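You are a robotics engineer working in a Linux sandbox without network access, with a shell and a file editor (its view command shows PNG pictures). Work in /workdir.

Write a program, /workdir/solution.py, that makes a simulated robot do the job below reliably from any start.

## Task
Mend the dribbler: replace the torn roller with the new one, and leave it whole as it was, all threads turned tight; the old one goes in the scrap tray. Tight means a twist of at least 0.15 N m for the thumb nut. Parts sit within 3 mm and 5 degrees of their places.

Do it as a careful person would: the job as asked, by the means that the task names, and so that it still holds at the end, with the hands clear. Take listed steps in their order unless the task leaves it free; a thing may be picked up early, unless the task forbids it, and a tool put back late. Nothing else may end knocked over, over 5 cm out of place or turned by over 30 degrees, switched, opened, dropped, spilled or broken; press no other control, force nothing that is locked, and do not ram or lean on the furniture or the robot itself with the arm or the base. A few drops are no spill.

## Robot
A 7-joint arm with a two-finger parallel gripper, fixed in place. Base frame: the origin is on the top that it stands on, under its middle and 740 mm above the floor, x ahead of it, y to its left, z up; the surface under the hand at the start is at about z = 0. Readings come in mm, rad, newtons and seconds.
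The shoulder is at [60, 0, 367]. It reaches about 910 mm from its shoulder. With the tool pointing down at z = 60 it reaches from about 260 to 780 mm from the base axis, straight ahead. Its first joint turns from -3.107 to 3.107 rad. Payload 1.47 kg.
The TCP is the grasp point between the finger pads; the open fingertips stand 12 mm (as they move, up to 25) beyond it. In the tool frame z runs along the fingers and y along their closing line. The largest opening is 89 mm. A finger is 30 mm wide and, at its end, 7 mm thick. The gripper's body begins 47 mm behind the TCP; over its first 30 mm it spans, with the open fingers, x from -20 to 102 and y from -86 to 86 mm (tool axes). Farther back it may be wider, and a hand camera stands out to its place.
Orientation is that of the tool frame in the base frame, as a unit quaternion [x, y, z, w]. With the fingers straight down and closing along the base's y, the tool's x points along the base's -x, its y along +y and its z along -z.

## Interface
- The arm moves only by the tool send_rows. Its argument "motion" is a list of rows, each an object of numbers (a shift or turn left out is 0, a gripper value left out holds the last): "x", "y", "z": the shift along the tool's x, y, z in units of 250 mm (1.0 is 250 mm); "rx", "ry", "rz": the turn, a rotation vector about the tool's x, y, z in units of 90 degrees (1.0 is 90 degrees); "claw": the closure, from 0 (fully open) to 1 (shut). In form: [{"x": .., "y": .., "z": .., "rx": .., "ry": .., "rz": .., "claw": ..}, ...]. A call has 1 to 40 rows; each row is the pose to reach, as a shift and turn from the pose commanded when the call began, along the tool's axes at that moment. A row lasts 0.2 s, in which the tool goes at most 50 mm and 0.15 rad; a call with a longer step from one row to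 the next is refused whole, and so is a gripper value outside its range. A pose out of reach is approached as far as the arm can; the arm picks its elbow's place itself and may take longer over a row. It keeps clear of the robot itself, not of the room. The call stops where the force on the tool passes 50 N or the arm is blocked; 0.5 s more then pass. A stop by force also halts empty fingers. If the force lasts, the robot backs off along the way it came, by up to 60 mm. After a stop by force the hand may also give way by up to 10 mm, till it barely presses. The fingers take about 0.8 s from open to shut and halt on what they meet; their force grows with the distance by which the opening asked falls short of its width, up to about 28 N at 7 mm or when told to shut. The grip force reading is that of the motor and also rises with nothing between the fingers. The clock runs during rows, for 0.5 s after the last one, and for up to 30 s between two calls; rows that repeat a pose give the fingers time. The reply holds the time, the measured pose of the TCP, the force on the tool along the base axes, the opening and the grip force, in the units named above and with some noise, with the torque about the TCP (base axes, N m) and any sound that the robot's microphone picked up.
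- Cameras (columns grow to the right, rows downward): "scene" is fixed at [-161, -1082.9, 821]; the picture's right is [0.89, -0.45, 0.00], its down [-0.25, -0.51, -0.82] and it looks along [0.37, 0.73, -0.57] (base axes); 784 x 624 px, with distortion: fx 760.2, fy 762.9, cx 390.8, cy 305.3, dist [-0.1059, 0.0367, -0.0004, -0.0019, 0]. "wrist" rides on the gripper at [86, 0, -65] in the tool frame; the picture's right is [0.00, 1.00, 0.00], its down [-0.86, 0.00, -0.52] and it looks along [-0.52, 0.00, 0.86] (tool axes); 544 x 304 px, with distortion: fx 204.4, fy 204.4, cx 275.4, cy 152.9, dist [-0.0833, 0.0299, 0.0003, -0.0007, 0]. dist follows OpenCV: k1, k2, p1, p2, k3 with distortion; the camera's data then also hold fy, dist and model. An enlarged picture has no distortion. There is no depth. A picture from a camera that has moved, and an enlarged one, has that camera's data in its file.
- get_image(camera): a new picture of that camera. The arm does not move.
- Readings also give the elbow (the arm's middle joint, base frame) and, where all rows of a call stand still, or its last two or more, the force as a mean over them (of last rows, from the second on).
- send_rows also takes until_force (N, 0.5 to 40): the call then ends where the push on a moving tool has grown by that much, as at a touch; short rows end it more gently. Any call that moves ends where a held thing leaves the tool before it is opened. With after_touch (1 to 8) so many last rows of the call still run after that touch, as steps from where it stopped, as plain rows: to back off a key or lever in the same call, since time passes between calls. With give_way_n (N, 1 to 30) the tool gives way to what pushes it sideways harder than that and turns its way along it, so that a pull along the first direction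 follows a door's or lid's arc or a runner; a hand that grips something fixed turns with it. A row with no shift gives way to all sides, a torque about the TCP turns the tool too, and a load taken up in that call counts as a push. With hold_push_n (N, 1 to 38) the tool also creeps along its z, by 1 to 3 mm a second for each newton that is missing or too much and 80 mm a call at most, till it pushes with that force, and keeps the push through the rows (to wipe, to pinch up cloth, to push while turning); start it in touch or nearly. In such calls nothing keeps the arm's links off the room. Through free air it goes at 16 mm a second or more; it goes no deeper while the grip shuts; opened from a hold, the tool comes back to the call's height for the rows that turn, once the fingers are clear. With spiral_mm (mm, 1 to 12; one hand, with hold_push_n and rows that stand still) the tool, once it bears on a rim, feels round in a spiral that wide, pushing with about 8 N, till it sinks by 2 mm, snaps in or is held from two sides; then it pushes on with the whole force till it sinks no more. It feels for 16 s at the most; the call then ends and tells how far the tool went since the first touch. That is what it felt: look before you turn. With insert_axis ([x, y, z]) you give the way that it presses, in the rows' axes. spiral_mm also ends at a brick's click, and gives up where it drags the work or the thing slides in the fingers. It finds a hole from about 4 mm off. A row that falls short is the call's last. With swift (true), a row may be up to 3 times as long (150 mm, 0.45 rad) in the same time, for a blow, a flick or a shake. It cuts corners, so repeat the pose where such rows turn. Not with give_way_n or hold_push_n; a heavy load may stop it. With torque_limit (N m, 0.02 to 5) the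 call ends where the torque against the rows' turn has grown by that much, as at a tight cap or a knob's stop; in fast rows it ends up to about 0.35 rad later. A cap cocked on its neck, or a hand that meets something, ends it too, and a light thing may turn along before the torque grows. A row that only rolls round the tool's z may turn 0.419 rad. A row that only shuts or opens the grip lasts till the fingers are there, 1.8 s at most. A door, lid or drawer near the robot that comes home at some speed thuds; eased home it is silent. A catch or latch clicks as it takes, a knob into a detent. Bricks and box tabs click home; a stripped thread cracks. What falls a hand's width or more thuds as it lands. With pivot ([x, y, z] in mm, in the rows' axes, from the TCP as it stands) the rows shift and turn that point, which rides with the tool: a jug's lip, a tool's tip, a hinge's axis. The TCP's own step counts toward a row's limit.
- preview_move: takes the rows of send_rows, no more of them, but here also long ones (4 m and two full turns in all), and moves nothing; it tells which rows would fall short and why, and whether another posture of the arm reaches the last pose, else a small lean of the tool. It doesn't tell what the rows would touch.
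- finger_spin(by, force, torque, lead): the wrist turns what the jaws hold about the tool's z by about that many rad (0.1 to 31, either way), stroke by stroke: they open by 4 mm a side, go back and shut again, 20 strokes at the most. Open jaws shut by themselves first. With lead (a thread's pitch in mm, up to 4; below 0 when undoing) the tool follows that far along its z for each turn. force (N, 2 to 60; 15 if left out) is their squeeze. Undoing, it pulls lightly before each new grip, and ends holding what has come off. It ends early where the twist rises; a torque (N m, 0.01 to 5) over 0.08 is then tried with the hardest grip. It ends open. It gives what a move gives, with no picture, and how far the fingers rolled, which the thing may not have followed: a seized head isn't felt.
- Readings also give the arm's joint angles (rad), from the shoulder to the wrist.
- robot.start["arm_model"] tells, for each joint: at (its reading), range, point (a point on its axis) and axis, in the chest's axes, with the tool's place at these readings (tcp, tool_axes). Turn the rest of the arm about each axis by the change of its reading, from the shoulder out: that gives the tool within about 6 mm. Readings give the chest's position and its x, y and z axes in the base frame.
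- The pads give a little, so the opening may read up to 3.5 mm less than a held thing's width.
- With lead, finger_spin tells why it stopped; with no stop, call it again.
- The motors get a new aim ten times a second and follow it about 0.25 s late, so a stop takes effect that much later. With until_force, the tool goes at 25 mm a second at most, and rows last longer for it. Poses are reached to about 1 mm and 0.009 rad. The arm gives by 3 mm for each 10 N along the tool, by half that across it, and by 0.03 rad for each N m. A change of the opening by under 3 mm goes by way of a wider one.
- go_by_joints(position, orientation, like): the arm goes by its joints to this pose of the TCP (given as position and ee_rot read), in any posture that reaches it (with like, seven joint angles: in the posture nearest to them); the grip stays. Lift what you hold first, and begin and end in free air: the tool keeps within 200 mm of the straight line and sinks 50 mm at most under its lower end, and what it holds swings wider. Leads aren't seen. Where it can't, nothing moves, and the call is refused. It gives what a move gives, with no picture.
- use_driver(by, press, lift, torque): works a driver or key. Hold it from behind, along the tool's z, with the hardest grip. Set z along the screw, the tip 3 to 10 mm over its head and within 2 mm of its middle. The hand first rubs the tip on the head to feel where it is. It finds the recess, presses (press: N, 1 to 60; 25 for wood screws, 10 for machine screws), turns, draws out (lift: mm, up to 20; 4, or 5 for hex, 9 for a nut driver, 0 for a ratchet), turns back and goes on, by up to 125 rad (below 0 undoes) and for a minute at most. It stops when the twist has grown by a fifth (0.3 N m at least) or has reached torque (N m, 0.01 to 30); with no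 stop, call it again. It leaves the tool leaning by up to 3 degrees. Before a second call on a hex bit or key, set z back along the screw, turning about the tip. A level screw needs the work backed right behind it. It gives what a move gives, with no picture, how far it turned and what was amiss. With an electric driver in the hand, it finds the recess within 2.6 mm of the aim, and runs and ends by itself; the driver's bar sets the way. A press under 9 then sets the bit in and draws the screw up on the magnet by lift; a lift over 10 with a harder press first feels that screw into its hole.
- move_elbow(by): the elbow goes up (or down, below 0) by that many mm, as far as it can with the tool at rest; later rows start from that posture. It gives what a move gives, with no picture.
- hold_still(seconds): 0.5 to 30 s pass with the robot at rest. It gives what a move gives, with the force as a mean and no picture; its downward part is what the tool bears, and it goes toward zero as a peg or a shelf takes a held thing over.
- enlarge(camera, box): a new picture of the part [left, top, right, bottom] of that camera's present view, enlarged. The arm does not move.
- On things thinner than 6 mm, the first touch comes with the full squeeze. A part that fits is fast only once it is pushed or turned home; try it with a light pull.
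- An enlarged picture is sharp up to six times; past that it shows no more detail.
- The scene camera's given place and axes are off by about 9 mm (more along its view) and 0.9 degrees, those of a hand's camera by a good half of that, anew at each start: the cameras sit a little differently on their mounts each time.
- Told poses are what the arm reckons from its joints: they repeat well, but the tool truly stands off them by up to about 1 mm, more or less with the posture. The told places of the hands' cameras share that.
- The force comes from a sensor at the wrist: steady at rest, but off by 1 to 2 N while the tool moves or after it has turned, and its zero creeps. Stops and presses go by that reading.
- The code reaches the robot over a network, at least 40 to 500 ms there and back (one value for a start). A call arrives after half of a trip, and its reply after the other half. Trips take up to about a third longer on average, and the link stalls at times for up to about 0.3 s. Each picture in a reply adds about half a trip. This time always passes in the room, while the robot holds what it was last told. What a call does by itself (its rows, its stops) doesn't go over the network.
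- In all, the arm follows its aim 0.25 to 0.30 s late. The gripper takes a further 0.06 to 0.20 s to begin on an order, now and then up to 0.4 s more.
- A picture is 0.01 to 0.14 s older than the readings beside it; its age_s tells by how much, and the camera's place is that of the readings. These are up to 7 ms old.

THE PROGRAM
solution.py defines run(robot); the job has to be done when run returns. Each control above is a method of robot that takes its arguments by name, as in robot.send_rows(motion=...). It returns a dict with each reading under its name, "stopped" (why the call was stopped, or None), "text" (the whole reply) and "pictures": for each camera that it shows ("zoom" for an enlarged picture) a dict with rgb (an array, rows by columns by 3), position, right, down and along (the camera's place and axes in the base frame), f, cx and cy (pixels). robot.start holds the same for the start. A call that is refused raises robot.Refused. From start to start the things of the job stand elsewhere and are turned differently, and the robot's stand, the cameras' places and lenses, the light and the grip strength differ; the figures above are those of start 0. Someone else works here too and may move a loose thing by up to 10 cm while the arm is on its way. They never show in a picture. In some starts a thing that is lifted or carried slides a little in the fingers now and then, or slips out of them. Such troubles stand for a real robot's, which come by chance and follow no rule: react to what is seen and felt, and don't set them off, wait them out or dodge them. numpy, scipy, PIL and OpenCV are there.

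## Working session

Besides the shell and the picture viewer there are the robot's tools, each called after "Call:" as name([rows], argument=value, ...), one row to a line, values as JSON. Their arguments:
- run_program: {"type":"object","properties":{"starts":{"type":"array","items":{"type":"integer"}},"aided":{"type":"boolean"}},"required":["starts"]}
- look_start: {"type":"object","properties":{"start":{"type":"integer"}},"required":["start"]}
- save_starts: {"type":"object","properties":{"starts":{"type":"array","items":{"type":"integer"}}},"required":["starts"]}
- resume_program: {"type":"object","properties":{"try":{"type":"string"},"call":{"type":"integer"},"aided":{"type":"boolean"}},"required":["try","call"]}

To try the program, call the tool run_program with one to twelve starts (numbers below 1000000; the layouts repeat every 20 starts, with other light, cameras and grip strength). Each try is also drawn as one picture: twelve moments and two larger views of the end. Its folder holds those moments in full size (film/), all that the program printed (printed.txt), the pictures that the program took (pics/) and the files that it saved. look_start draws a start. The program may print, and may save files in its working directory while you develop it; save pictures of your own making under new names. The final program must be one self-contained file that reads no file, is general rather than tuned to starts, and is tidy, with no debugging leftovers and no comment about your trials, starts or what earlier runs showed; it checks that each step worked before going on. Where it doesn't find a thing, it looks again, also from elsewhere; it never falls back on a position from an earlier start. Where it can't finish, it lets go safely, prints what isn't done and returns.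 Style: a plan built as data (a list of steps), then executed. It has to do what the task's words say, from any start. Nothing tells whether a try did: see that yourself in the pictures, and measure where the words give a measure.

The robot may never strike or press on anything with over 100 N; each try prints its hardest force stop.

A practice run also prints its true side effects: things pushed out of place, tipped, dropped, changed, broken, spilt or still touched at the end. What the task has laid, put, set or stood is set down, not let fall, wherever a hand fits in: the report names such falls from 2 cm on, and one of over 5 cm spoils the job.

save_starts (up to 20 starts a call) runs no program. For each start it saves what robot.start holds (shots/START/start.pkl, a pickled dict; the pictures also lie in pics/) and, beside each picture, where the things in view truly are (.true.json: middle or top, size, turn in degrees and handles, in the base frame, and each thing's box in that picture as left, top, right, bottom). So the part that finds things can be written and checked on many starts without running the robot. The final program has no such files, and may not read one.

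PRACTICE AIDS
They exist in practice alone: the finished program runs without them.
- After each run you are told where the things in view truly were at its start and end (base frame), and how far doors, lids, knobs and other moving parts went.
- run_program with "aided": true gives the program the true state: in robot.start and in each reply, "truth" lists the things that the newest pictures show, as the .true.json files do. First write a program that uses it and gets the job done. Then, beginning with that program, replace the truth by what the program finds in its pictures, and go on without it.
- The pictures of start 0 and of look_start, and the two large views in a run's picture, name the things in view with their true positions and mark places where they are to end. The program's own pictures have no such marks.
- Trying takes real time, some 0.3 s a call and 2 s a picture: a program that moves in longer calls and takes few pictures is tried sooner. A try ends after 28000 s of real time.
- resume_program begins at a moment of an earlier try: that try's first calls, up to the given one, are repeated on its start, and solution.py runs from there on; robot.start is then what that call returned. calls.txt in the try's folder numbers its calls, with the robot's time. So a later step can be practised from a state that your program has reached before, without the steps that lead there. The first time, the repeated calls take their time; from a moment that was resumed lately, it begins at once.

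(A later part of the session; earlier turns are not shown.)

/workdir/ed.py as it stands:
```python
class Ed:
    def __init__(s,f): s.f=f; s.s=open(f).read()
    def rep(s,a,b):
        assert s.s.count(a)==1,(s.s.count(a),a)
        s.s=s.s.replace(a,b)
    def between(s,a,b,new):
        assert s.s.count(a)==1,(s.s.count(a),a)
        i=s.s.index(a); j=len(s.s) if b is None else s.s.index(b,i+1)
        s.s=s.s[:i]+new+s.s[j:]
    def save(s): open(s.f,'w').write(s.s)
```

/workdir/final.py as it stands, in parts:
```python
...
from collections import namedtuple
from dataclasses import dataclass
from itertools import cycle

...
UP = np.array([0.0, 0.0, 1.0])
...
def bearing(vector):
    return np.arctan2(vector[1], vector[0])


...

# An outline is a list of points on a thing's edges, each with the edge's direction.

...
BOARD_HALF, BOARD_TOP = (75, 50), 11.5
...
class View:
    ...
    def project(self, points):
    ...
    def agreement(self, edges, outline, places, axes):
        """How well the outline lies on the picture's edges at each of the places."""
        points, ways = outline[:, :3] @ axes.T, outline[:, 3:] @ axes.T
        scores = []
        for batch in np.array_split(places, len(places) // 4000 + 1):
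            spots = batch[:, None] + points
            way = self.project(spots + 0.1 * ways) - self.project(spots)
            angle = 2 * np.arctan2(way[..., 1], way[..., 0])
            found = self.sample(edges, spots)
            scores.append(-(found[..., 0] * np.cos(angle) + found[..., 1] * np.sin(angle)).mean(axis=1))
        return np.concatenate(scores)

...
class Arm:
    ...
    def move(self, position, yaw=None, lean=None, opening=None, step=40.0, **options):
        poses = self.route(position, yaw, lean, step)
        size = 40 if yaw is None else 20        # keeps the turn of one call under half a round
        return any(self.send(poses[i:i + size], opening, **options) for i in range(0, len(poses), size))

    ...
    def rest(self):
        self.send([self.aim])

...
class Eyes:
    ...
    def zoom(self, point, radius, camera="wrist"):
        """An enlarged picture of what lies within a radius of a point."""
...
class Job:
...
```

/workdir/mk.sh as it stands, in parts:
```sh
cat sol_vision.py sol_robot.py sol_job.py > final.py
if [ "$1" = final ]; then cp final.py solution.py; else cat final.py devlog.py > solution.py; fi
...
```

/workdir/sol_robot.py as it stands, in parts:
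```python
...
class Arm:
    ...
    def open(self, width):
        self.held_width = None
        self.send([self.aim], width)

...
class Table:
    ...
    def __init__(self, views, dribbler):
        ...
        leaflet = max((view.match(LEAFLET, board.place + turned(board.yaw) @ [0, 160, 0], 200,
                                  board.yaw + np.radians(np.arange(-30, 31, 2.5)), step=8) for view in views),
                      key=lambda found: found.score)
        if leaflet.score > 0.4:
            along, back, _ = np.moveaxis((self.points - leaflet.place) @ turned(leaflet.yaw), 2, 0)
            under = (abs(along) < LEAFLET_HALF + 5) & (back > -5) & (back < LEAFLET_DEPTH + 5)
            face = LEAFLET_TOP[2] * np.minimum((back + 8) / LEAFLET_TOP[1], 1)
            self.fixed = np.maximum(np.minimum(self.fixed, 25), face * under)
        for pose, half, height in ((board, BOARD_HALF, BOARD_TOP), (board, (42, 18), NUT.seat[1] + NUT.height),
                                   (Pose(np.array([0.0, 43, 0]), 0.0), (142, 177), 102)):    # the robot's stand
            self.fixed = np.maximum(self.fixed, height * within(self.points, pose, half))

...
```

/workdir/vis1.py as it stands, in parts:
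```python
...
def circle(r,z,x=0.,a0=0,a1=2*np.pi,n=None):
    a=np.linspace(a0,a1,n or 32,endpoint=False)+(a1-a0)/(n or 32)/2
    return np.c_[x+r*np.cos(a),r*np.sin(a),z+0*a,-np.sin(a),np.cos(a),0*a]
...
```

View /tmp/m.png

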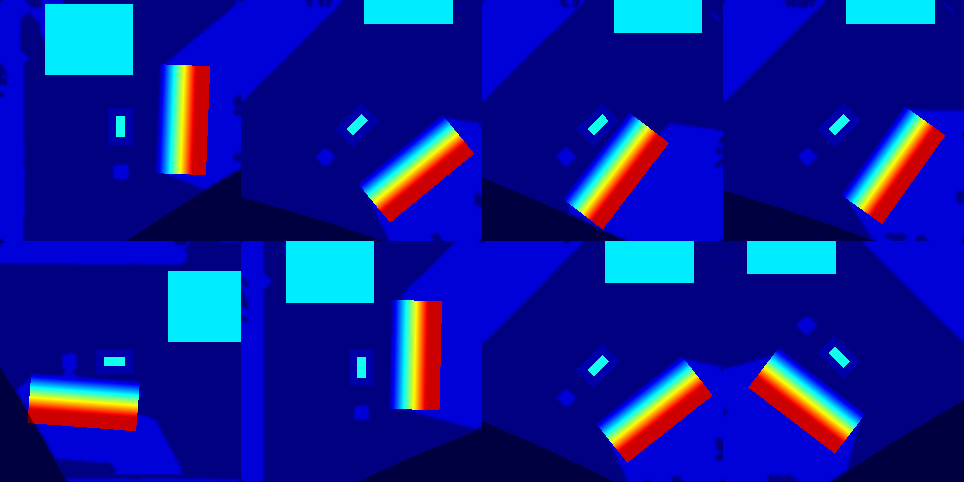

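Call:
run_program(starts=[200,204,210,221,223,226,228,231,232,233,236,238], aided=true)

```text
start 200: the program ran to its end; ended at 449 s after 279 calls; force stops 0; side effects: none; picture: runs/017_start200/film.png
truly, at the start (base frame, mm): new roller middle [286.0, -412.0, 28.0], turned -154.0 degrees; drive gear middle [270.0, -275.0, 84.0], turned -90.0 degrees; side plate middle [270.0, -299.0, 98.0], turned -90.0 degrees; thumb nut middle [270.0, -323.0, 104.0], turned -90.0 degrees; torn roller middle [270.0, -275.0, 49.0], turned -90.0 degrees; scrap tray top [276.0, -35.0, 4.0], turned -102.0 degrees
truly, at the end (base frame, mm): new roller middle [270.0, -275.0, 49.0], turned -175.0 degrees; drive gear middle [270.0, -275.0, 84.0], turned -90.0 degrees; side plate middle [270.0, -299.0, 98.0], turned -90.0 degrees; thumb nut middle [270.0, -323.0, 104.0], turned 86.0 degrees; torn roller middle [308.0, -39.0, 32.0], turned -8.0 degrees; scrap tray top [276.0, -35.0, 4.0], turned -102.0 degrees; leaflet middle [505.0, -308.0, 133.0], turned -92.0 degrees; scrap tray middle [276.0, -35.0, 15.0], turned -102.0 degrees
The dribbler is mended and the torn roller is in the scrap tray.
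t 449.3 calls 279

start 204: the program ran to its end; ended at 499 s after 276 calls; force stops 0; side effects: none; picture: runs/017_start204/film.png
truly, at the start (base frame, mm): new roller middle [468.0, 157.0, 28.0], turned -95.0 degrees; drive gear middle [325.0, 170.0, 84.0], turned 0.0 degrees; side plate middle [349.0, 170.0, 98.0], turned 0.0 degrees; thumb nut middle [373.0, 170.0, 104.0], turned 0.0 degrees; torn roller middle [325.0, 170.0, 49.0], turned 0.0 degrees; scrap tray top [196.0, 141.0, 4.0], turned 8.0 degrees; leaflet middle [325.0, 418.0, 133.0], turned -3.0 degrees; scrap tray middle [196.0, 141.0, 15.0], turned 8.0 degrees
truly, at the end (base frame, mm): new roller middle [325.0, 170.0, 49.0], turned -107.0 degrees; drive gear middle [325.0, 170.0, 84.0], turned 0.0 degrees; side plate middle [349.0, 170.0, 98.0], turned 0.0 degrees; thumb nut middle [373.0, 170.0, 104.0], turned -175.0 degrees; torn roller middle [217.0, 164.0, 32.0], turned 45.0 degrees; scrap tray top [196.0, 141.0, 4.0], turned 8.0 degrees; scrap tray middle [196.0, 141.0, 15.0], turned 8.0 degrees; leaflet middle [325.0, 418.0, 133.0], turned -3.0 degrees
The dribbler is mended and the torn roller is in the scrap tray.
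t 499.2 calls 276

start 210: the program ran to its end; ended at 434 s after 279 calls; force stops 0; side effects: none; picture: runs/017_start210/film.png
truly, at the start (base frame, mm): new roller middle [82.0, -473.0, 28.0], turned -166.0 degrees; drive gear middle [220.0, -325.0, 84.0], turned -90.0 degrees; side plate middle [220.0, -349.0, 98.0], turned -90.0 degrees; thumb nut middle [220.0, -373.0, 104.0], turned -90.0 degrees; torn roller middle [220.0, -325.0, 49.0], turned -90.0 degrees; scrap tray top [167.0, -173.0, 4.0], turned -67.0 degrees; leaflet middle [381.0, -471.0, 133.0], turned -94.0 degrees
truly, at the end (base frame, mm): new roller middle [220.0, -325.0, 49.0], turned -169.0 degrees; drive gear middle [220.0, -325.0, 84.0], turned -90.0 degrees; side plate middle [220.0, -350.0, 98.0], turned -90.0 degrees; thumb nut middle [220.0, -373.0, 104.0], turned 89.0 degrees; torn roller middle [186.0, -201.0, 32.0], turned -59.0 degrees; scrap tray top [167.0, -173.0, 4.0], turned -67.0 degrees; leaflet middle [381.0, -471.0, 133.0], turned -94.0 degrees; scrap tray middle [167.0, -173.0, 15.0], turned -67.0 degrees
The dribbler is mended and the torn roller is in the scrap tray.
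t 434.3 calls 279

start 221: the program ran to its end; ended at 466 s after 279 calls; force stops 0; side effects: none; picture: runs/017_start221/film.png
truly, at the start (base frame, mm): new roller middle [430.0, -73.0, 28.0], turned -117.0 degrees; drive gear middle [385.0, -145.0, 84.0], turned -45.0 degrees; side plate middle [402.0, -162.0, 98.0], turned -45.0 degrees; thumb nut middle [419.0, -179.0, 104.0], turned -45.0 degrees; torn roller middle [385.0, -145.0, 49.0], turned -45.0 degrees; scrap tray top [313.0, -30.0, 4.0], turned -64.0 degrees; leaflet middle [550.0, 50.0, 133.0], turned -51.0 degrees; scrap tray middle [313.0, -30.0, 15.0], turned -64.0 degrees
truly, at the end (base frame, mm): new roller middle [386.0, -144.0, 49.0], turned 133.0 degrees; drive gear middle [386.0, -145.0, 84.0], turned -46.0 degrees; side plate middle [402.0, -162.0, 98.0], turned -45.0 degrees; thumb nut middle [419.0, -179.0, 104.0], turned 135.0 degrees; torn roller middle [337.0, -31.0, 32.0], turned -7.0 degrees; scrap tray top [313.0, -30.0, 4.0], turned -64.0 degrees; scrap tray middle [313.0, -30.0, 15.0], turned -64.0 degrees; leaflet middle [550.0, 50.0, 133.0], turned -51.0 degrees
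The dribbler is mended and the torn roller is in the scrap tray.
t 465.7 calls 279

start 223: the program ran to its end; ended at 416 s after 279 calls; force stops 0; side effects: none; picture: runs/017_start223/film.png
truly, at the start (base frame, mm): new roller middle [422.0, -195.0, 28.0], turned 142.0 degrees; drive gear middle [421.0, -39.0, 84.0], turned -45.0 degrees; side plate middle [438.0, -56.0, 98.0], turned -45.0 degrees; thumb nut middle [455.0, -73.0, 104.0], turned -45.0 degrees; torn roller middle [421.0, -39.0, 49.0], turned -45.0 degrees; scrap tray top [291.0, 121.0, 4.0], turned -82.0 degrees; leaflet middle [586.0, 158.0, 133.0], turned -47.0 degrees; scrap tray middle [291.0, 121.0, 15.0], turned -82.0 degrees
truly, at the end (base frame, mm): new roller middle [420.0, -39.0, 49.0], turned 124.0 degrees; drive gear middle [421.0, -39.0, 84.0], turned -19.0 degrees; side plate middle [437.0, -56.0, 98.0], turned -45.0 degrees; thumb nut middle [455.0, -73.0, 104.0], turned 133.0 degrees; torn roller middle [308.0, 129.0, 32.0], turned 28.0 degrees; scrap tray top [291.0, 121.0, 4.0], turned -82.0 degrees; leaflet middle [586.0, 158.0, 133.0], turned -47.0 degrees; scrap tray middle [291.0, 121.0, 15.0], turned -82.0 degrees
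The dribbler is mended and the torn roller is in the scrap tray.
t 416.0 calls 279

start 226: the program ran to its end; ended at 418 s after 281 calls; force stops 0; side effects: none; picture: runs/017_start226/film.png
truly, at the start (base frame, mm): new roller middle [539.0, -274.0, 28.0], turned 95.0 degrees; drive gear middle [491.0, -109.0, 84.0], turned -45.0 degrees; side plate middle [508.0, -126.0, 98.0], turned -45.0 degrees; thumb nut middle [525.0, -143.0, 104.0], turned -45.0 degrees; torn roller middle [491.0, -109.0, 49.0], turned -45.0 degrees; scrap tray top [349.0, 39.0, 4.0], turned -61.0 degrees; scrap tray middle [349.0, 39.0, 15.0], turned -61.0 degrees; leaflet middle [698.0, 42.0, 133.0], turned -49.0 degrees
truly, at the end (base frame, mm): new roller middle [491.0, -110.0, 49.0], turned 80.0 degrees; drive gear middle [492.0, -110.0, 84.0], turned -37.0 degrees; side plate middle [509.0, -127.0, 98.0], turned -45.0 degrees; thumb nut middle [525.0, -143.0, 104.0], turned 126.0 degrees; torn roller middle [349.0, 41.0, 32.0], turned 9.0 degrees; scrap tray top [349.0, 39.0, 4.0], turned -61.0 degrees; leaflet middle [698.0, 42.0, 133.0], turned -49.0 degrees; scrap tray middle [349.0, 39.0, 15.0], turned -61.0 degrees
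The dribbler is mended and the torn roller is in the scrap tray.
t 417.5 calls 281

start 228: the program ran to its end; ended at 498 s after 299 calls; force stops 0; side effects: none; picture: runs/017_start228/film.png
truly, at the start (base frame, mm): new roller middle [194.0, -470.0, 28.0], turned -135.0 degrees; drive gear middle [170.0, -325.0, 84.0], turned -90.0 degrees; side plate middle [170.0, -349.0, 98.0], turned -90.0 degrees; thumb nut middle [170.0, -373.0, 104.0], turned -90.0 degrees; torn roller middle [170.0, -325.0, 49.0], turned -90.0 degrees; scrap tray top [176.0, -166.0, 4.0], turned -79.0 degrees; leaflet middle [451.0, -329.0, 133.0], turned -103.0 degrees; scrap tray middle [176.0, -166.0, 15.0], turned -79.0 degrees
truly, at the end (base frame, mm): new roller middle [170.0, -325.0, 49.0], turned -152.0 degrees; drive gear middle [170.0, -325.0, 84.0], turned -90.0 degrees; side plate middle [170.0, -349.0, 98.0], turned -90.0 degrees; thumb nut middle [170.0, -373.0, 104.0], turned 43.0 degrees; torn roller middle [196.0, -194.0, 32.0], turned -56.0 degrees; scrap tray top [176.0, -166.0, 4.0], turned -79.0 degrees; scrap tray middle [176.0, -166.0, 15.0], turned -79.0 degrees; leaflet middle [451.0, -329.0, 133.0], turned -103.0 degrees
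The dribbler is mended and the torn roller is in the scrap tray.
t 498.1 calls 299

start 231: the program ran to its end; ended at 403 s after 276 calls; force stops 0; side effects: none; picture: runs/017_start231/film.png
truly, at the start (base frame, mm): new roller middle [550.0, -344.0, 28.0], turned -107.0 degrees; drive gear middle [492.0, -180.0, 84.0], turned -45.0 degrees; side plate middle [508.0, -197.0, 98.0], turned -45.0 degrees; thumb nut middle [525.0, -214.0, 104.0], turned -45.0 degrees; torn roller middle [492.0, -180.0, 49.0], turned -45.0 degrees; scrap tray top [339.0, -146.0, 4.0], turned -49.0 degrees; leaflet middle [651.0, 58.0, 133.0], turned -58.0 degrees; scrap tray middle [339.0, -146.0, 15.0], turned -49.0 degrees
truly, at the end (base frame, mm): new roller middle [492.0, -180.0, 49.0], turned -117.0 degrees; drive gear middle [492.0, -180.0, 84.0], turned -36.0 degrees; side plate middle [509.0, -197.0, 98.0], turned -45.0 degrees; thumb nut middle [525.0, -214.0, 104.0], turned 134.0 degrees; torn roller middle [339.0, -147.0, 32.0], turned -27.0 degrees; scrap tray top [339.0, -146.0, 4.0], turned -49.0 degrees; scrap tray middle [339.0, -146.0, 15.0], turned -49.0 degrees; leaflet middle [651.0, 58.0, 133.0], turned -58.0 degrees
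The dribbler is mended and the torn roller is in the scrap tray.
t 403.4 calls 276

start 232: the program ran to its end; ended at 421 s after 192 calls; force stops 0; side effects: none; picture: runs/017_start232/film.png
truly, at the start (base frame, mm): new roller middle [515.0, -347.0, 28.0], turned -136.0 degrees; drive gear middle [421.0, -251.0, 84.0], turned -45.0 degrees; side plate middle [438.0, -268.0, 98.0], turned -45.0 degrees; thumb nut middle [455.0, -285.0, 104.0], turned -45.0 degrees; torn roller middle [421.0, -251.0, 49.0], turned -45.0 degrees; scrap tray top [218.0, -231.0, 4.0], turned -29.0 degrees; scrap tray middle [218.0, -231.0, 15.0], turned -29.0 degrees; leaflet middle [636.0, -185.0, 133.0], turned -40.0 degrees
truly, at the end (base frame, mm): new roller middle [515.0, -347.0, 28.0], turned -136.0 degrees; drive gear middle [421.0, -251.0, 84.0], turned -45.0 degrees; side plate middle [543.0, -410.0, 7.0], turned 91.0 degrees; thumb nut middle [341.0, -367.0, 8.0], turned 6.0 degrees; torn roller middle [421.0, -251.0, 49.0], turned -45.0 degrees; scrap tray top [218.0, -231.0, 4.0], turned -29.0 degrees; leaflet middle [636.0, -185.0, 133.0], turned -40.0 degrees; scrap tray middle [218.0, -231.0, 15.0], turned -29.0 degrees
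lay the side plate aside: the part slipped out of the fingers
lay the side plate aside: the fingers closed to 0 mm instead of 25 mm
lay the side plate aside: the part slipped out of the fingers
lay the side plate aside: the side plate does not stay in place
lay the side plate aside: the fingers closed to 0 mm instead of 25 mm
lay the side plate aside: the side plate does not stay in place
Not done: lay the side plate aside; lay the drive gear aside; put the torn roller in the scrap tray; fit the new roller; fit the drive gear; fit the side plate; start the thumb nut on its thread; run the thumb nut down; tighten the thumb nut; check the dribbler with the hand clear
t 420.8 calls 192

start 233: the program ran to its end; ended at 527 s after 282 calls; force stops 0; side effects: none; picture: runs/017_start233/film.png
truly, at the start (base frame, mm): new roller middle [611.0, -77.0, 28.0], turned 141.0 degrees; drive gear middle [491.0, -109.0, 84.0], turned -45.0 degrees; side plate middle [508.0, -126.0, 98.0], turned -45.0 degrees; thumb nut middle [525.0, -143.0, 104.0], turned -45.0 degrees; torn roller middle [491.0, -109.0, 49.0], turned -45.0 degrees; scrap tray top [364.0, -55.0, 4.0], turned -45.0 degrees; leaflet middle [693.0, 75.0, 133.0], turned -49.0 degrees
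truly, at the end (base frame, mm): new roller middle [491.0, -109.0, 49.0], turned 139.0 degrees; drive gear middle [492.0, -110.0, 84.0], turned -45.0 degrees; side plate middle [508.0, -126.0, 98.0], turned -45.0 degrees; thumb nut middle [525.0, -143.0, 104.0], turned 133.0 degrees; torn roller middle [365.0, -55.0, 32.0], turned -10.0 degrees; scrap tray top [364.0, -55.0, 4.0], turned -45.0 degrees; scrap tray middle [364.0, -55.0, 15.0], turned -45.0 degrees; leaflet middle [693.0, 75.0, 133.0], turned -49.0 degrees
The dribbler is mended and the torn roller is in the scrap tray.
t 527.0 calls 282

start 236: the program ran to its end; ended at 426 s after 287 calls; force stops 0; side effects: none; picture: runs/017_start236/film.png
truly, at the start (base frame, mm): new roller middle [648.0, -145.0, 28.0], turned -27.0 degrees; drive gear middle [456.0, -145.0, 84.0], turned -45.0 degrees; side plate middle [473.0, -162.0, 98.0], turned -45.0 degrees; thumb nut middle [490.0, -179.0, 104.0], turned -45.0 degrees; torn roller middle [456.0, -145.0, 49.0], turned -45.0 degrees; scrap tray top [404.0, 1.0, 4.0], turned -21.0 degrees; leaflet middle [587.0, 115.0, 133.0], turned -47.0 degrees; scrap tray middle [404.0, 1.0, 15.0], turned -21.0 degrees
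truly, at the end (base frame, mm): new roller middle [456.0, -145.0, 49.0], turned -75.0 degrees; drive gear middle [456.0, -145.0, 84.0], turned -45.0 degrees; side plate middle [473.0, -162.0, 98.0], turned -45.0 degrees; thumb nut middle [490.0, -179.0, 104.0], turned 127.0 degrees; torn roller middle [404.0, 0.0, 32.0], turned 0.0 degrees; scrap tray top [404.0, 1.0, 4.0], turned -21.0 degrees; scrap tray middle [404.0, 1.0, 15.0], turned -21.0 degrees; leaflet middle [587.0, 115.0, 133.0], turned -47.0 degrees
The dribbler is mended and the torn roller is in the scrap tray.
t 425.9 calls 287

start 238: the program ran to its end; ended at 587 s after 379 calls; force stops 0; side effects: none; picture: runs/017_start238/film.png
truly, at the start (base frame, mm): new roller middle [341.0, -194.0, 28.0], turned 87.0 degrees; drive gear middle [385.0, -74.0, 84.0], turned -45.0 degrees; side plate middle [402.0, -91.0, 98.0], turned -45.0 degrees; thumb nut middle [419.0, -108.0, 104.0], turned -45.0 degrees; torn roller middle [385.0, -74.0, 49.0], turned -45.0 degrees; scrap tray top [216.0, 81.0, 4.0], turned -61.0 degrees; leaflet middle [517.0, 131.0, 133.0], turned -32.0 degrees
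truly, at the end (base frame, mm): new roller middle [386.0, -74.0, 49.0], turned 77.0 degrees; drive gear middle [385.0, -74.0, 84.0], turned -11.0 degrees; side plate middle [356.0, -139.0, 5.0], turned -49.0 degrees; thumb nut middle [399.0, -248.0, 8.0], turned 85.0 degrees; torn roller middle [246.0, 99.0, 32.0], turned 28.0 degrees; scrap tray top [216.0, 81.0, 4.0], turned -61.0 degrees; leaflet middle [517.0, 131.0, 133.0], turned -32.0 degrees; scrap tray middle [216.0, 81.0, 15.0], turned -61.0 degrees
lay the thumb nut aside: the part slipped out of the fingers
lay the side plate aside: the part slipped out of the fingers
lay the side plate aside: the part slipped out of the fingers
fit the side plate: the part slipped out of the fingers
fit the side plate: the side plate does not stay square in the fingers
fit the side plate: the part slipped out of the fingers
fit the side plate: the fingers closed to 0 mm instead of 25 mm
fit the side plate: the fingers met something on their way down to the side plate
fit the side plate: the fingers met something on their way down to the side plate
Not done: fit the side plate; start the thumb nut on its thread; run the thumb nut down; tighten the thumb nut; check the dribbler with the hand clear
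t 587.1 calls 379
```

```bash
cd /workdir; cat > slips.py <<'E'
import json,glob,sys,numpy as np
for d in sorted(sum([glob.glob(a) for a in sys.argv[1:]],[])):
    try: L=[json.loads(l) for l in open(d+'/log.jsonl')]
    except: continue
    prev=None
    for r in L:
        if prev and r['position'] and prev['gripper_force']>20 and prev['grip_width']>15 and r['grip_width']<prev['grip_width']-4:
            T={t['name']:t for t in r['truth'] or [] if 'centre' in t}; P={t['name']:t for t in prev['truth'] or [] if 'centre' in t}
            mv=[(k.split()[1],[int(x) for x in P[k]['centre']],[int(x) for x in T[k]['centre']],T[k]['tilt']) for k in T if k in P and np.linalg.norm(np.subtract(T[k]['centre'],P[k]['centre']))>3]
            print(d[5:].replace('start',''),r['n'],r['tag'][-26:],'t',int(r['time']),np.round(prev['position']).astype(int).tolist(),np.round(r['position']).astype(int).tolist(),'S' if r['stopped'] else '-',*mv)
        if r['position']: prev=r
E
python3 slips.py 'runs/01[3-7]*'; python3 moved.py 'runs/017*' | cut -c1-150 | head -20
```

```text
013_19 270 nut.bring.travel.<genexpr> t 358 [377, 334, 160] [411, 285, 160] S ('nut', [377, 334, 139], [416, 308, 8], 0)
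014_103 184 fit.bring.travel t 285 [429, -287, 155] [421, -71, 155] S ('gear', [429, -287, 136], [424, -166, 7], 0)
014_117 144 rch.view_from_above.travel t 258 [456, -73, 189] [380, 28, 266] S ('roller', [455, -73, 158], [436, -45, 40], 0)
015_117 144 rch.view_from_above.travel t 268 [456, -74, 188] [361, 50, 283] S ('roller', [456, -74, 157], [417, -22, 28], 0)
015_200 199 fit.lower_on_pin.seek_bore t 318 [271, -295, 133] [269, -293, 122] S ('plate', [271, -301, 111], [270, -299, 99], 2)
015_202 116 set_down.feel_to.to_height t 190 [363, -319, 60] [363, -319, 30] S ('plate', [363, -313, 41], [365, -346, 7], 0)
015_202 209 .bring.take.lift.to_height t 339 [363, -319, 26] [362, -319, 156] - ('plate', [363, -314, 8], [393, -321, 8], 0)
015_209 131 park.set_down.travel t 197 [527, -145, 156] [507, -313, 155] - ('gear', [527, -145, 137], [510, -273, 7], 0)
015_219 101 park.set_down.travel t 159 [458, 217, 159] [390, 315, 159] S ('nut', [458, 217, 137], [391, 144, 8], 180)
015_219 414 bring.park.set_down.travel t 555 [458, 217, 159] [441, 241, 159] S ('nut', [461, 216, 135], [277, 407, 16], 86)
017_232 114 park.take.lift.to_height t 176 [433, -263, 134] [433, -264, 156] - ('plate', [438, -268, 115], [433, -279, 110], 43)
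017_232 143 park.take.lift.to_height t 243 [545, -462, 26] [545, -462, 156] - ('plate', [545, -459, 5], [543, -410, 7], 178)
017_238 101 park.set_down.travel t 163 [419, -109, 160] [403, -226, 160] S ('nut', [420, -108, 137], [371, -200, 8], 180)
017_238 129 park.set_down.travel t 193 [397, -87, 156] [558, -105, 155] - ('plate', [402, -91, 137], [564, -106, 132], 4)
017_238 144 park.take.lift.to_height t 232 [419, 9, 26] [418, 9, 156] S ('plate', [418, 10, 6], [408, 25, 5], 169)
017_238 278 bring.park.set_down.travel t 425 [398, -86, 155] [301, -185, 155] - ('plate', [403, -89, 135], [343, -154, 6], 169)
017_238 351 fit.bring.travel t 531 [302, -184, 156] [398, -86, 155] S ('plate', [306, -188, 135], [356, -139, 5], 169)
017_start204 146 scrap.set_down.open torn roller [220, 167, 33] -> [217, 164, 32] tcp [223, 170, 63] [223, 170, 63]
017_start238 144 park.take.lift.to_height side plate [418, 10, 6] -> [408, 25, 5] tcp [419, 8, 26] [418, 8, 155]
```

```bash
cd /workdir; cat > slides.py <<'E'
import json,glob,sys,numpy as np
from scipy.spatial.transform import Rotation as Rot
for d in sorted(sum([glob.glob(a) for a in sys.argv[1:]],[])):
    try: L=[json.loads(l) for l in open(d+'/log.jsonl')]
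    except: continue
    prev=None; out=[]
    for r in L:
        if not r['position']: continue
        cur=None
        if r['gripper_force']>20 and r['grip_width']>15 and r['truth']:
            R=Rot.from_quat(r['ee_rot']).as_matrix()
            c=[(np.linalg.norm(R.T@np.subtract(t['centre'],r['position'])-[0,0,22]),t['name'],R.T@np.subtract(t['centre'],r['position']),t['tilt']) for t in r['truth'] if 'centre' in t and abs({'thumb nut':24,'side plate':25,'drive gear':37}.get(t['name'],20)-r['grip_width'])<2.5]
            if c: cur=min(c,key=lambda x:x[0])
        if cur and prev and cur[1]==prev[1] and cur[0]<25 and not any(k in r['tag'] for k in('seek','roll','lower_on_pin.feel','comes_free','shift','unscrew.move','run_down','tighten')):
            dv=cur[2]-prev[2]
            if np.linalg.norm(dv)>1.9 or abs(cur[3]-prev[3])>2.5: out.append(f"{r['n']}:{cur[1].split()[1]}@{r['tag'].split('.')[-2][:8]}.{r['tag'].split('.')[-1][:6]}{np.round(dv).astype(int).tolist()}t{prev[3]}>{cur[3]}")
        prev=cur
    if out: print(d[5:].replace('start',''),*out)
E
python3 slides.py 'runs/01[2-7]*' | cut -c1-420
```

```text
013_19 134:roller@travel.<genex[-1, 0, 0]t0>9 153:roller@travel.<genex[0, 0, 2]t1>0 170:roller@to_heigh.<genex[1, 0, 2]t2>1
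014_106 99:nut@set_down.travel[-1, -2, 1]t1>1 210:nut@bring.travel[1, 1, 0]t1>1
014_117 104:nut@set_down.travel[0, 1, 3]t1>1
014_139 138:roller@view_fro.travel[0, 1, 0]t0>9
015_200 193:plate@lift.to_hei[0, 0, 4]t0>3
015_202 159:roller@view_fro.travel[0, -1, -1]t0>7 161:roller@set_down.travel[-1, 0, 0]t7>0
015_219 205:roller@view_fro.travel[0, -1, 0]t0>9 207:roller@set_down.travel[0, 0, 0]t9>0 337:nut@set_down.travel[0, 0, 3]t179>180 410:nut@lift.to_hei[0, 0, 3]t180>180
017_200 143:roller@set_down.travel[0, 0, 0]t1>6 145:roller@feel_to.to_hei[0, 0, 0]t6>9
017_204 143:roller@set_down.travel[0, -1, -1]t1>6 145:roller@feel_to.to_hei[-2, 0, 0]t6>11
017_210 143:roller@set_down.travel[0, -1, 0]t0>6
017_223 160:roller@bring.travel[1, 0, 2]t1>1
017_228 151:roller@set_down.travel[1, 1, 0]t0>6
017_238 188:roller@set_down.travel[1, 0, 0]t0>6 236:plate@lift.to_hei[1, 1, 7]t169>179 334:plate@set_down.travel[0, 0, 2]t168>170
```

```bash
cd /workdir; cat final.py > solution.py; cat >> solution.py <<'E'

def run(robot):
    job=Job(robot); arm=job.arm
    cam=robot.start['pictures']['scene']['position']
    p=np.array([200,-470,200.])
    look=bearing(p-cam)
    ims=[]
    for yaw,op in ((look-np.pi/2,24),(look+np.pi,24)):
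        arm.move(p,yaw,0.0,op); arm.rest()
        for c,rad in ((p+130*UP,190),(p,55)):
            v=job.eyes.zoom(c,rad,'scene'); im=v.picture['rgb'][:,:,::-1].copy()
            ax=0 if yaw==look-np.pi/2 else 1
            st=20 if rad>100 else 10
            for a in range(-100,121,st):
                for z in range(-300,41,st):
                    q=np.zeros(3); q[ax]=a; q[2]=z
                    u=v.project(arm.position+arm.axes@q)
                    cv2.circle(im,tuple(u.round().astype(int).tolist()),3 if a==0 and z%100==0 else 1,(0,0,255) if a==0 or z%100==0 else (0,255,0),-1)
            ims.append(im)
    cv2.imwrite('hand.png',np.vstack([np.hstack(ims[:2]),np.hstack(ims[2:])]))
E
```

```text
(no output)
```

Call:
run_program(starts=[0], aided=true)

```text
start 0: the program ran to its end; ended at 11 s after 9 calls; force stops 0; side effects: none; picture: runs/018_start0/film.png
truly, at the start (base frame, mm): new roller middle [286.0, -412.0, 28.0], turned -154.0 degrees; drive gear middle [270.0, -275.0, 84.0], turned -90.0 degrees; side plate middle [270.0, -299.0, 98.0], turned -90.0 degrees; thumb nut middle [270.0, -323.0, 104.0], turned -90.0 degrees; torn roller middle [270.0, -275.0, 49.0], turned -90.0 degrees; scrap tray top [276.0, -35.0, 4.0], turned -102.0 degrees
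truly, at the end (base frame, mm): new roller middle [286.0, -412.0, 28.0], turned -154.0 degrees; side plate middle [270.0, -299.0, 98.0], turned -90.0 degrees; thumb nut middle [270.0, -323.0, 104.0], turned -90.0 degrees; torn roller middle [270.0, -275.0, 49.0], turned -90.0 degrees; scrap tray top [276.0, -35.0, 4.0], turned -102.0 degrees; leaflet middle [505.0, -308.0, 133.0], turned -92.0 degrees
```

View /workdir/runs/018_start0/hand.png

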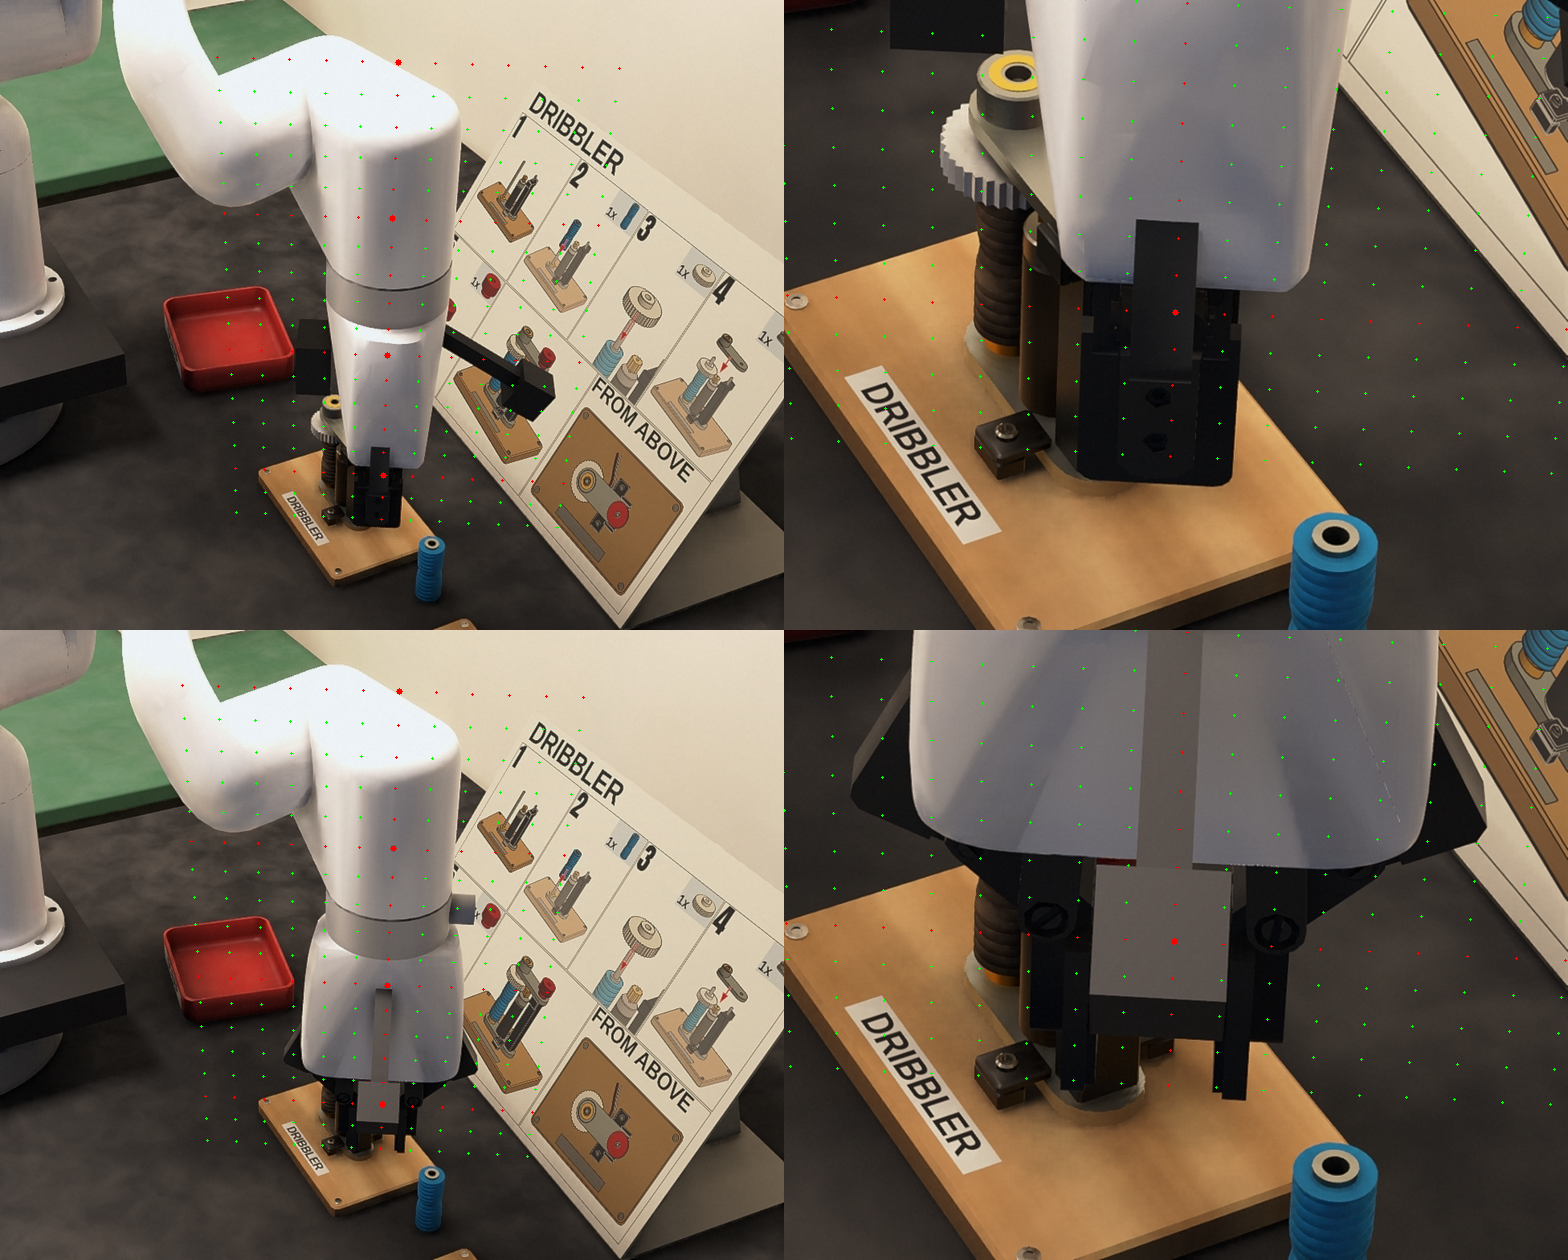

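```bash
cd /workdir; cp sol_*.py bak/; cp final.py bak/final_017.py; python3 - <<'E'
from ed import Ed
e=Ed('sol_vision.py')
e.rep("from dataclasses import dataclass\n","from dataclasses import dataclass, replace\n")
e.between('''# An outline is a list''','''BOARD_HALF, BOARD_TOP''','''# An outline is a list of points on a thing's edges, each with the edge's direction and a bulge:
# the flank of a cylinder is given by its axis, and appears that far to the side.

def arc(radius, z, count, x=0.0, span=2 * np.pi):
    a = (np.arange(count) + 0.5 - count / 2) * span / count
    return np.c_[x + radius * np.cos(a), radius * np.sin(a), z + 0 * a, -np.sin(a), np.cos(a), 0 * a, 0 * a]


def line(start, end, count=16, bulge=0.0):
    start, way = np.array(start, float), np.subtract(end, start)
    along = (np.arange(count)[:, None] + 0.5) / count
    return np.c_[start + along * way, np.tile([*way / np.linalg.norm(way), bulge], (count, 1))]


def rectangle(half_x, half_y, z, corner, x=0.0):
    a, b = half_x - corner, half_y - corner
    return np.vstack([line([x - a, s * half_y, z], [x + a, s * half_y, z]) for s in (1, -1)]
                     + [line([x + s * half_x, -b, z], [x + s * half_x, b, z]) for s in (1, -1)])


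def tipped(outline, angle, lift):
    """An outline turned about y, so that its x side goes down, and raised."""
    turn = Rotation.from_rotvec([0, angle, 0]).as_matrix()
    return np.c_[outline[:, :3] @ turn.T + lift * UP, outline[:, 3:6] @ turn.T, outline[:, 6]]


def lying(*pieces):
    """Cylinders on one level axis, each given by its radius and the x of its ends."""
    edges = []
    for radius, start, end in pieces:
        edges += [arc(radius, -x, int(radius * 1.5), span=2.2) for x in (start, end)]
        edges += [line([0, 0, -start], [0, 0, -end], int(end - start), side * radius) for side in (1, -1)]
    return tipped(np.vstack(edges), -np.pi / 2, max(pieces)[0])


# ---------------------------------------------------------------- the things of the job

@dataclass(frozen=True, eq=False)
class Part:
    """A part, or the shape that it has when it lies the wrong way up."""
    name: str
    outline: np.ndarray
    colour: str
    width: float            # between the fingers
    height: float
    hang: float             # the TCP's height over the part's foot in an upright grip
    seat: tuple             # its place on the dribbler: along from the shaft, and height
    length: float = 0.0     # how far it runs toward its yaw, unless it is round
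    corner_at: float = 0.0  # where the corners of slanted fingers go, toward its yaw
    turn: float = np.pi / 2  # the turn that takes it toward upright


STUD = 48.0                 # from the shaft to the stud
PIN_TOP = 104.0             # height of the shaft and the stud
PITCH = 0.8
THREAD = 4.8                # the nut's way down the stud
BUSH = np.vstack([arc(10, 15, 32), arc(7.3, 15, 24), arc(3.2, 15, 24)])
SLAB = np.vstack([arc(2.8, 0, 24, STUD), arc(12.5, 0, 20, STUD, np.pi)]
                 + [line([12, y, 0], [STUD, y, 0]) for y in (12.5, -12.5)])
UNDERSIDE = np.vstack([SLAB, arc(3.2, 0, 24), arc(-12.5, 0, 20, span=np.pi)])
ROLLER_END = np.vstack([arc(10, 54, 32), arc(5.7, 56, 24), arc(3.15, 56, 24)])

NUT = Part("thumb nut", np.vstack([arc(11.7, 16, 48), arc(2.75, 16, 24)]),
           "red", width=24, height=16, hang=29.5, seat=(STUD, 96))
PLATE = Part("side plate", np.vstack([BUSH, tipped(SLAB, 0, 5)]),
             "pale", width=20, height=15, hang=31, seat=(0, 91), length=STUD)
GEAR = Part("drive gear", np.vstack([arc(18.9, 8.5, 40), arc(7.5, 13, 20), arc(3.2, 13, 24)]),
            "pale", width=37, height=13, hang=24.5, seat=(0, 77))
TORN = Part("torn roller", ROLLER_END, "pale", width=20, height=56, hang=59, seat=(0, 21))
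NEW = Part("new roller", ROLLER_END, "blue", width=20, height=56, hang=59, seat=(0, 21))

# The other ways in which a part can lie. One on its side has its foot toward its yaw.
FALLEN = {
    NUT: [replace(NUT, outline=np.vstack([arc(11.7, 10, 40), arc(6, 16, 24), arc(2.75, 16, 24)]),
                  hang=25.5, corner_at=2),
          replace(NUT, outline=lying((11.7, -5, 5), (6, 5, 11)), height=24, length=6)],
    GEAR: [replace(GEAR, outline=np.vstack([arc(18.9, 13, 48), arc(3.2, 13, 24)]), corner_at=3),
           replace(GEAR, outline=lying((18.9, -4, 4.5), (7.5, -8.5, -4)), height=38, hang=33, length=1, corner_at=-3)],
    PLATE: [replace(PLATE, outline=tipped(UNDERSIDE, slope, lift), width=25, hang=27, corner_at=8, turn=1.92)
            for slope, lift in ((0, 15), (0.19, 16.5))],
    **{roller: [replace(roller, outline=lying((10, -16, 36)), height=20, hang=26, length=30, corner_at=4)]
       for roller in (TORN, NEW)},
}

''')
e.rep('''        points, ways = outline[:, :3] @ axes.T, outline[:, 3:] @ axes.T
''','''        points, ways = outline[:, :3] @ axes.T, outline[:, 3:6] @ axes.T
        aside = np.cross(ways, places.mean(axis=0) + points - self.position)
        points = points + outline[:, 6:] * aside / np.linalg.norm(aside, axis=1, keepdims=True)
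''')
e.save()
E
grep -n "grip_at\|self.loose\|def sight\|self.sight" sol_job.py sol_robot.py
```

```text
sol_job.py:20:    pads = pose.place + part.grip_at * heading(pose.yaw) + (part.hang - PADS) * UP
sol_job.py:32:        self.loose = {}                             # parts off the dribbler, where they were last known
sol_job.py:58:        return self.table.heights(self.tray, {p: pose for p, pose in self.loose.items() if p is not without})
sol_job.py:173:        self.loose[NEW] = self.search(lambda view, camera: self.part_in(view, camera, NEW, self.middle(), 480),
sol_job.py:209:            found = self.sight(part, Pose(place, guess.yaw), 12, camera)
sol_job.py:210:            if found and not (part is TORN and NEW in self.loose and apart(found.place, self.loose[NEW].place) < 15):
sol_job.py:214:    def sight(self, part, pose, reach, camera="wrist"):
sol_job.py:234:            pose = self.loose[part]
sol_job.py:238:                found = self.sight(part, self.loose[part], reach)
sol_job.py:241:                self.loose[part] = Pose(found.place, found.yaw)
sol_job.py:246:            self.loose[part] = Pose(found.place, found.yaw) if found else self.search(
sol_job.py:265:        return self.sight(part, self.loose[part], 4) or self.loose[part]
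sol_job.py:276:                self.loose.setdefault(part, Pose(self.arm.position * FLAT, self.arm.yaw))
sol_job.py:290:        self.loose.pop(part, None)
sol_job.py:306:        self.loose[part] = Pose(place, arm.yaw + turn)
sol_job.py:321:        found = self.sight(part, self.loose[part], 16)
sol_job.py:324:        self.loose[part] = Pose(found.place, found.yaw)
sol_job.py:337:            self.loose[part] = self.search(lambda view, camera: self.part_in(view, camera, part, spot, 200),
sol_job.py:339:            if not self.in_tray(self.loose[part].place):
sol_job.py:348:        found = self.sight(part, Pose(arm.position + arm.axes @ offset, arm.yaw + turn), 10)
sol_job.py:501:            self.loose[part] = Pose(arm.position * FLAT, arm.yaw)
sol_job.py:502:            if apart(arm.position, self.seat(part).place) < part.grip_at + 8:
```

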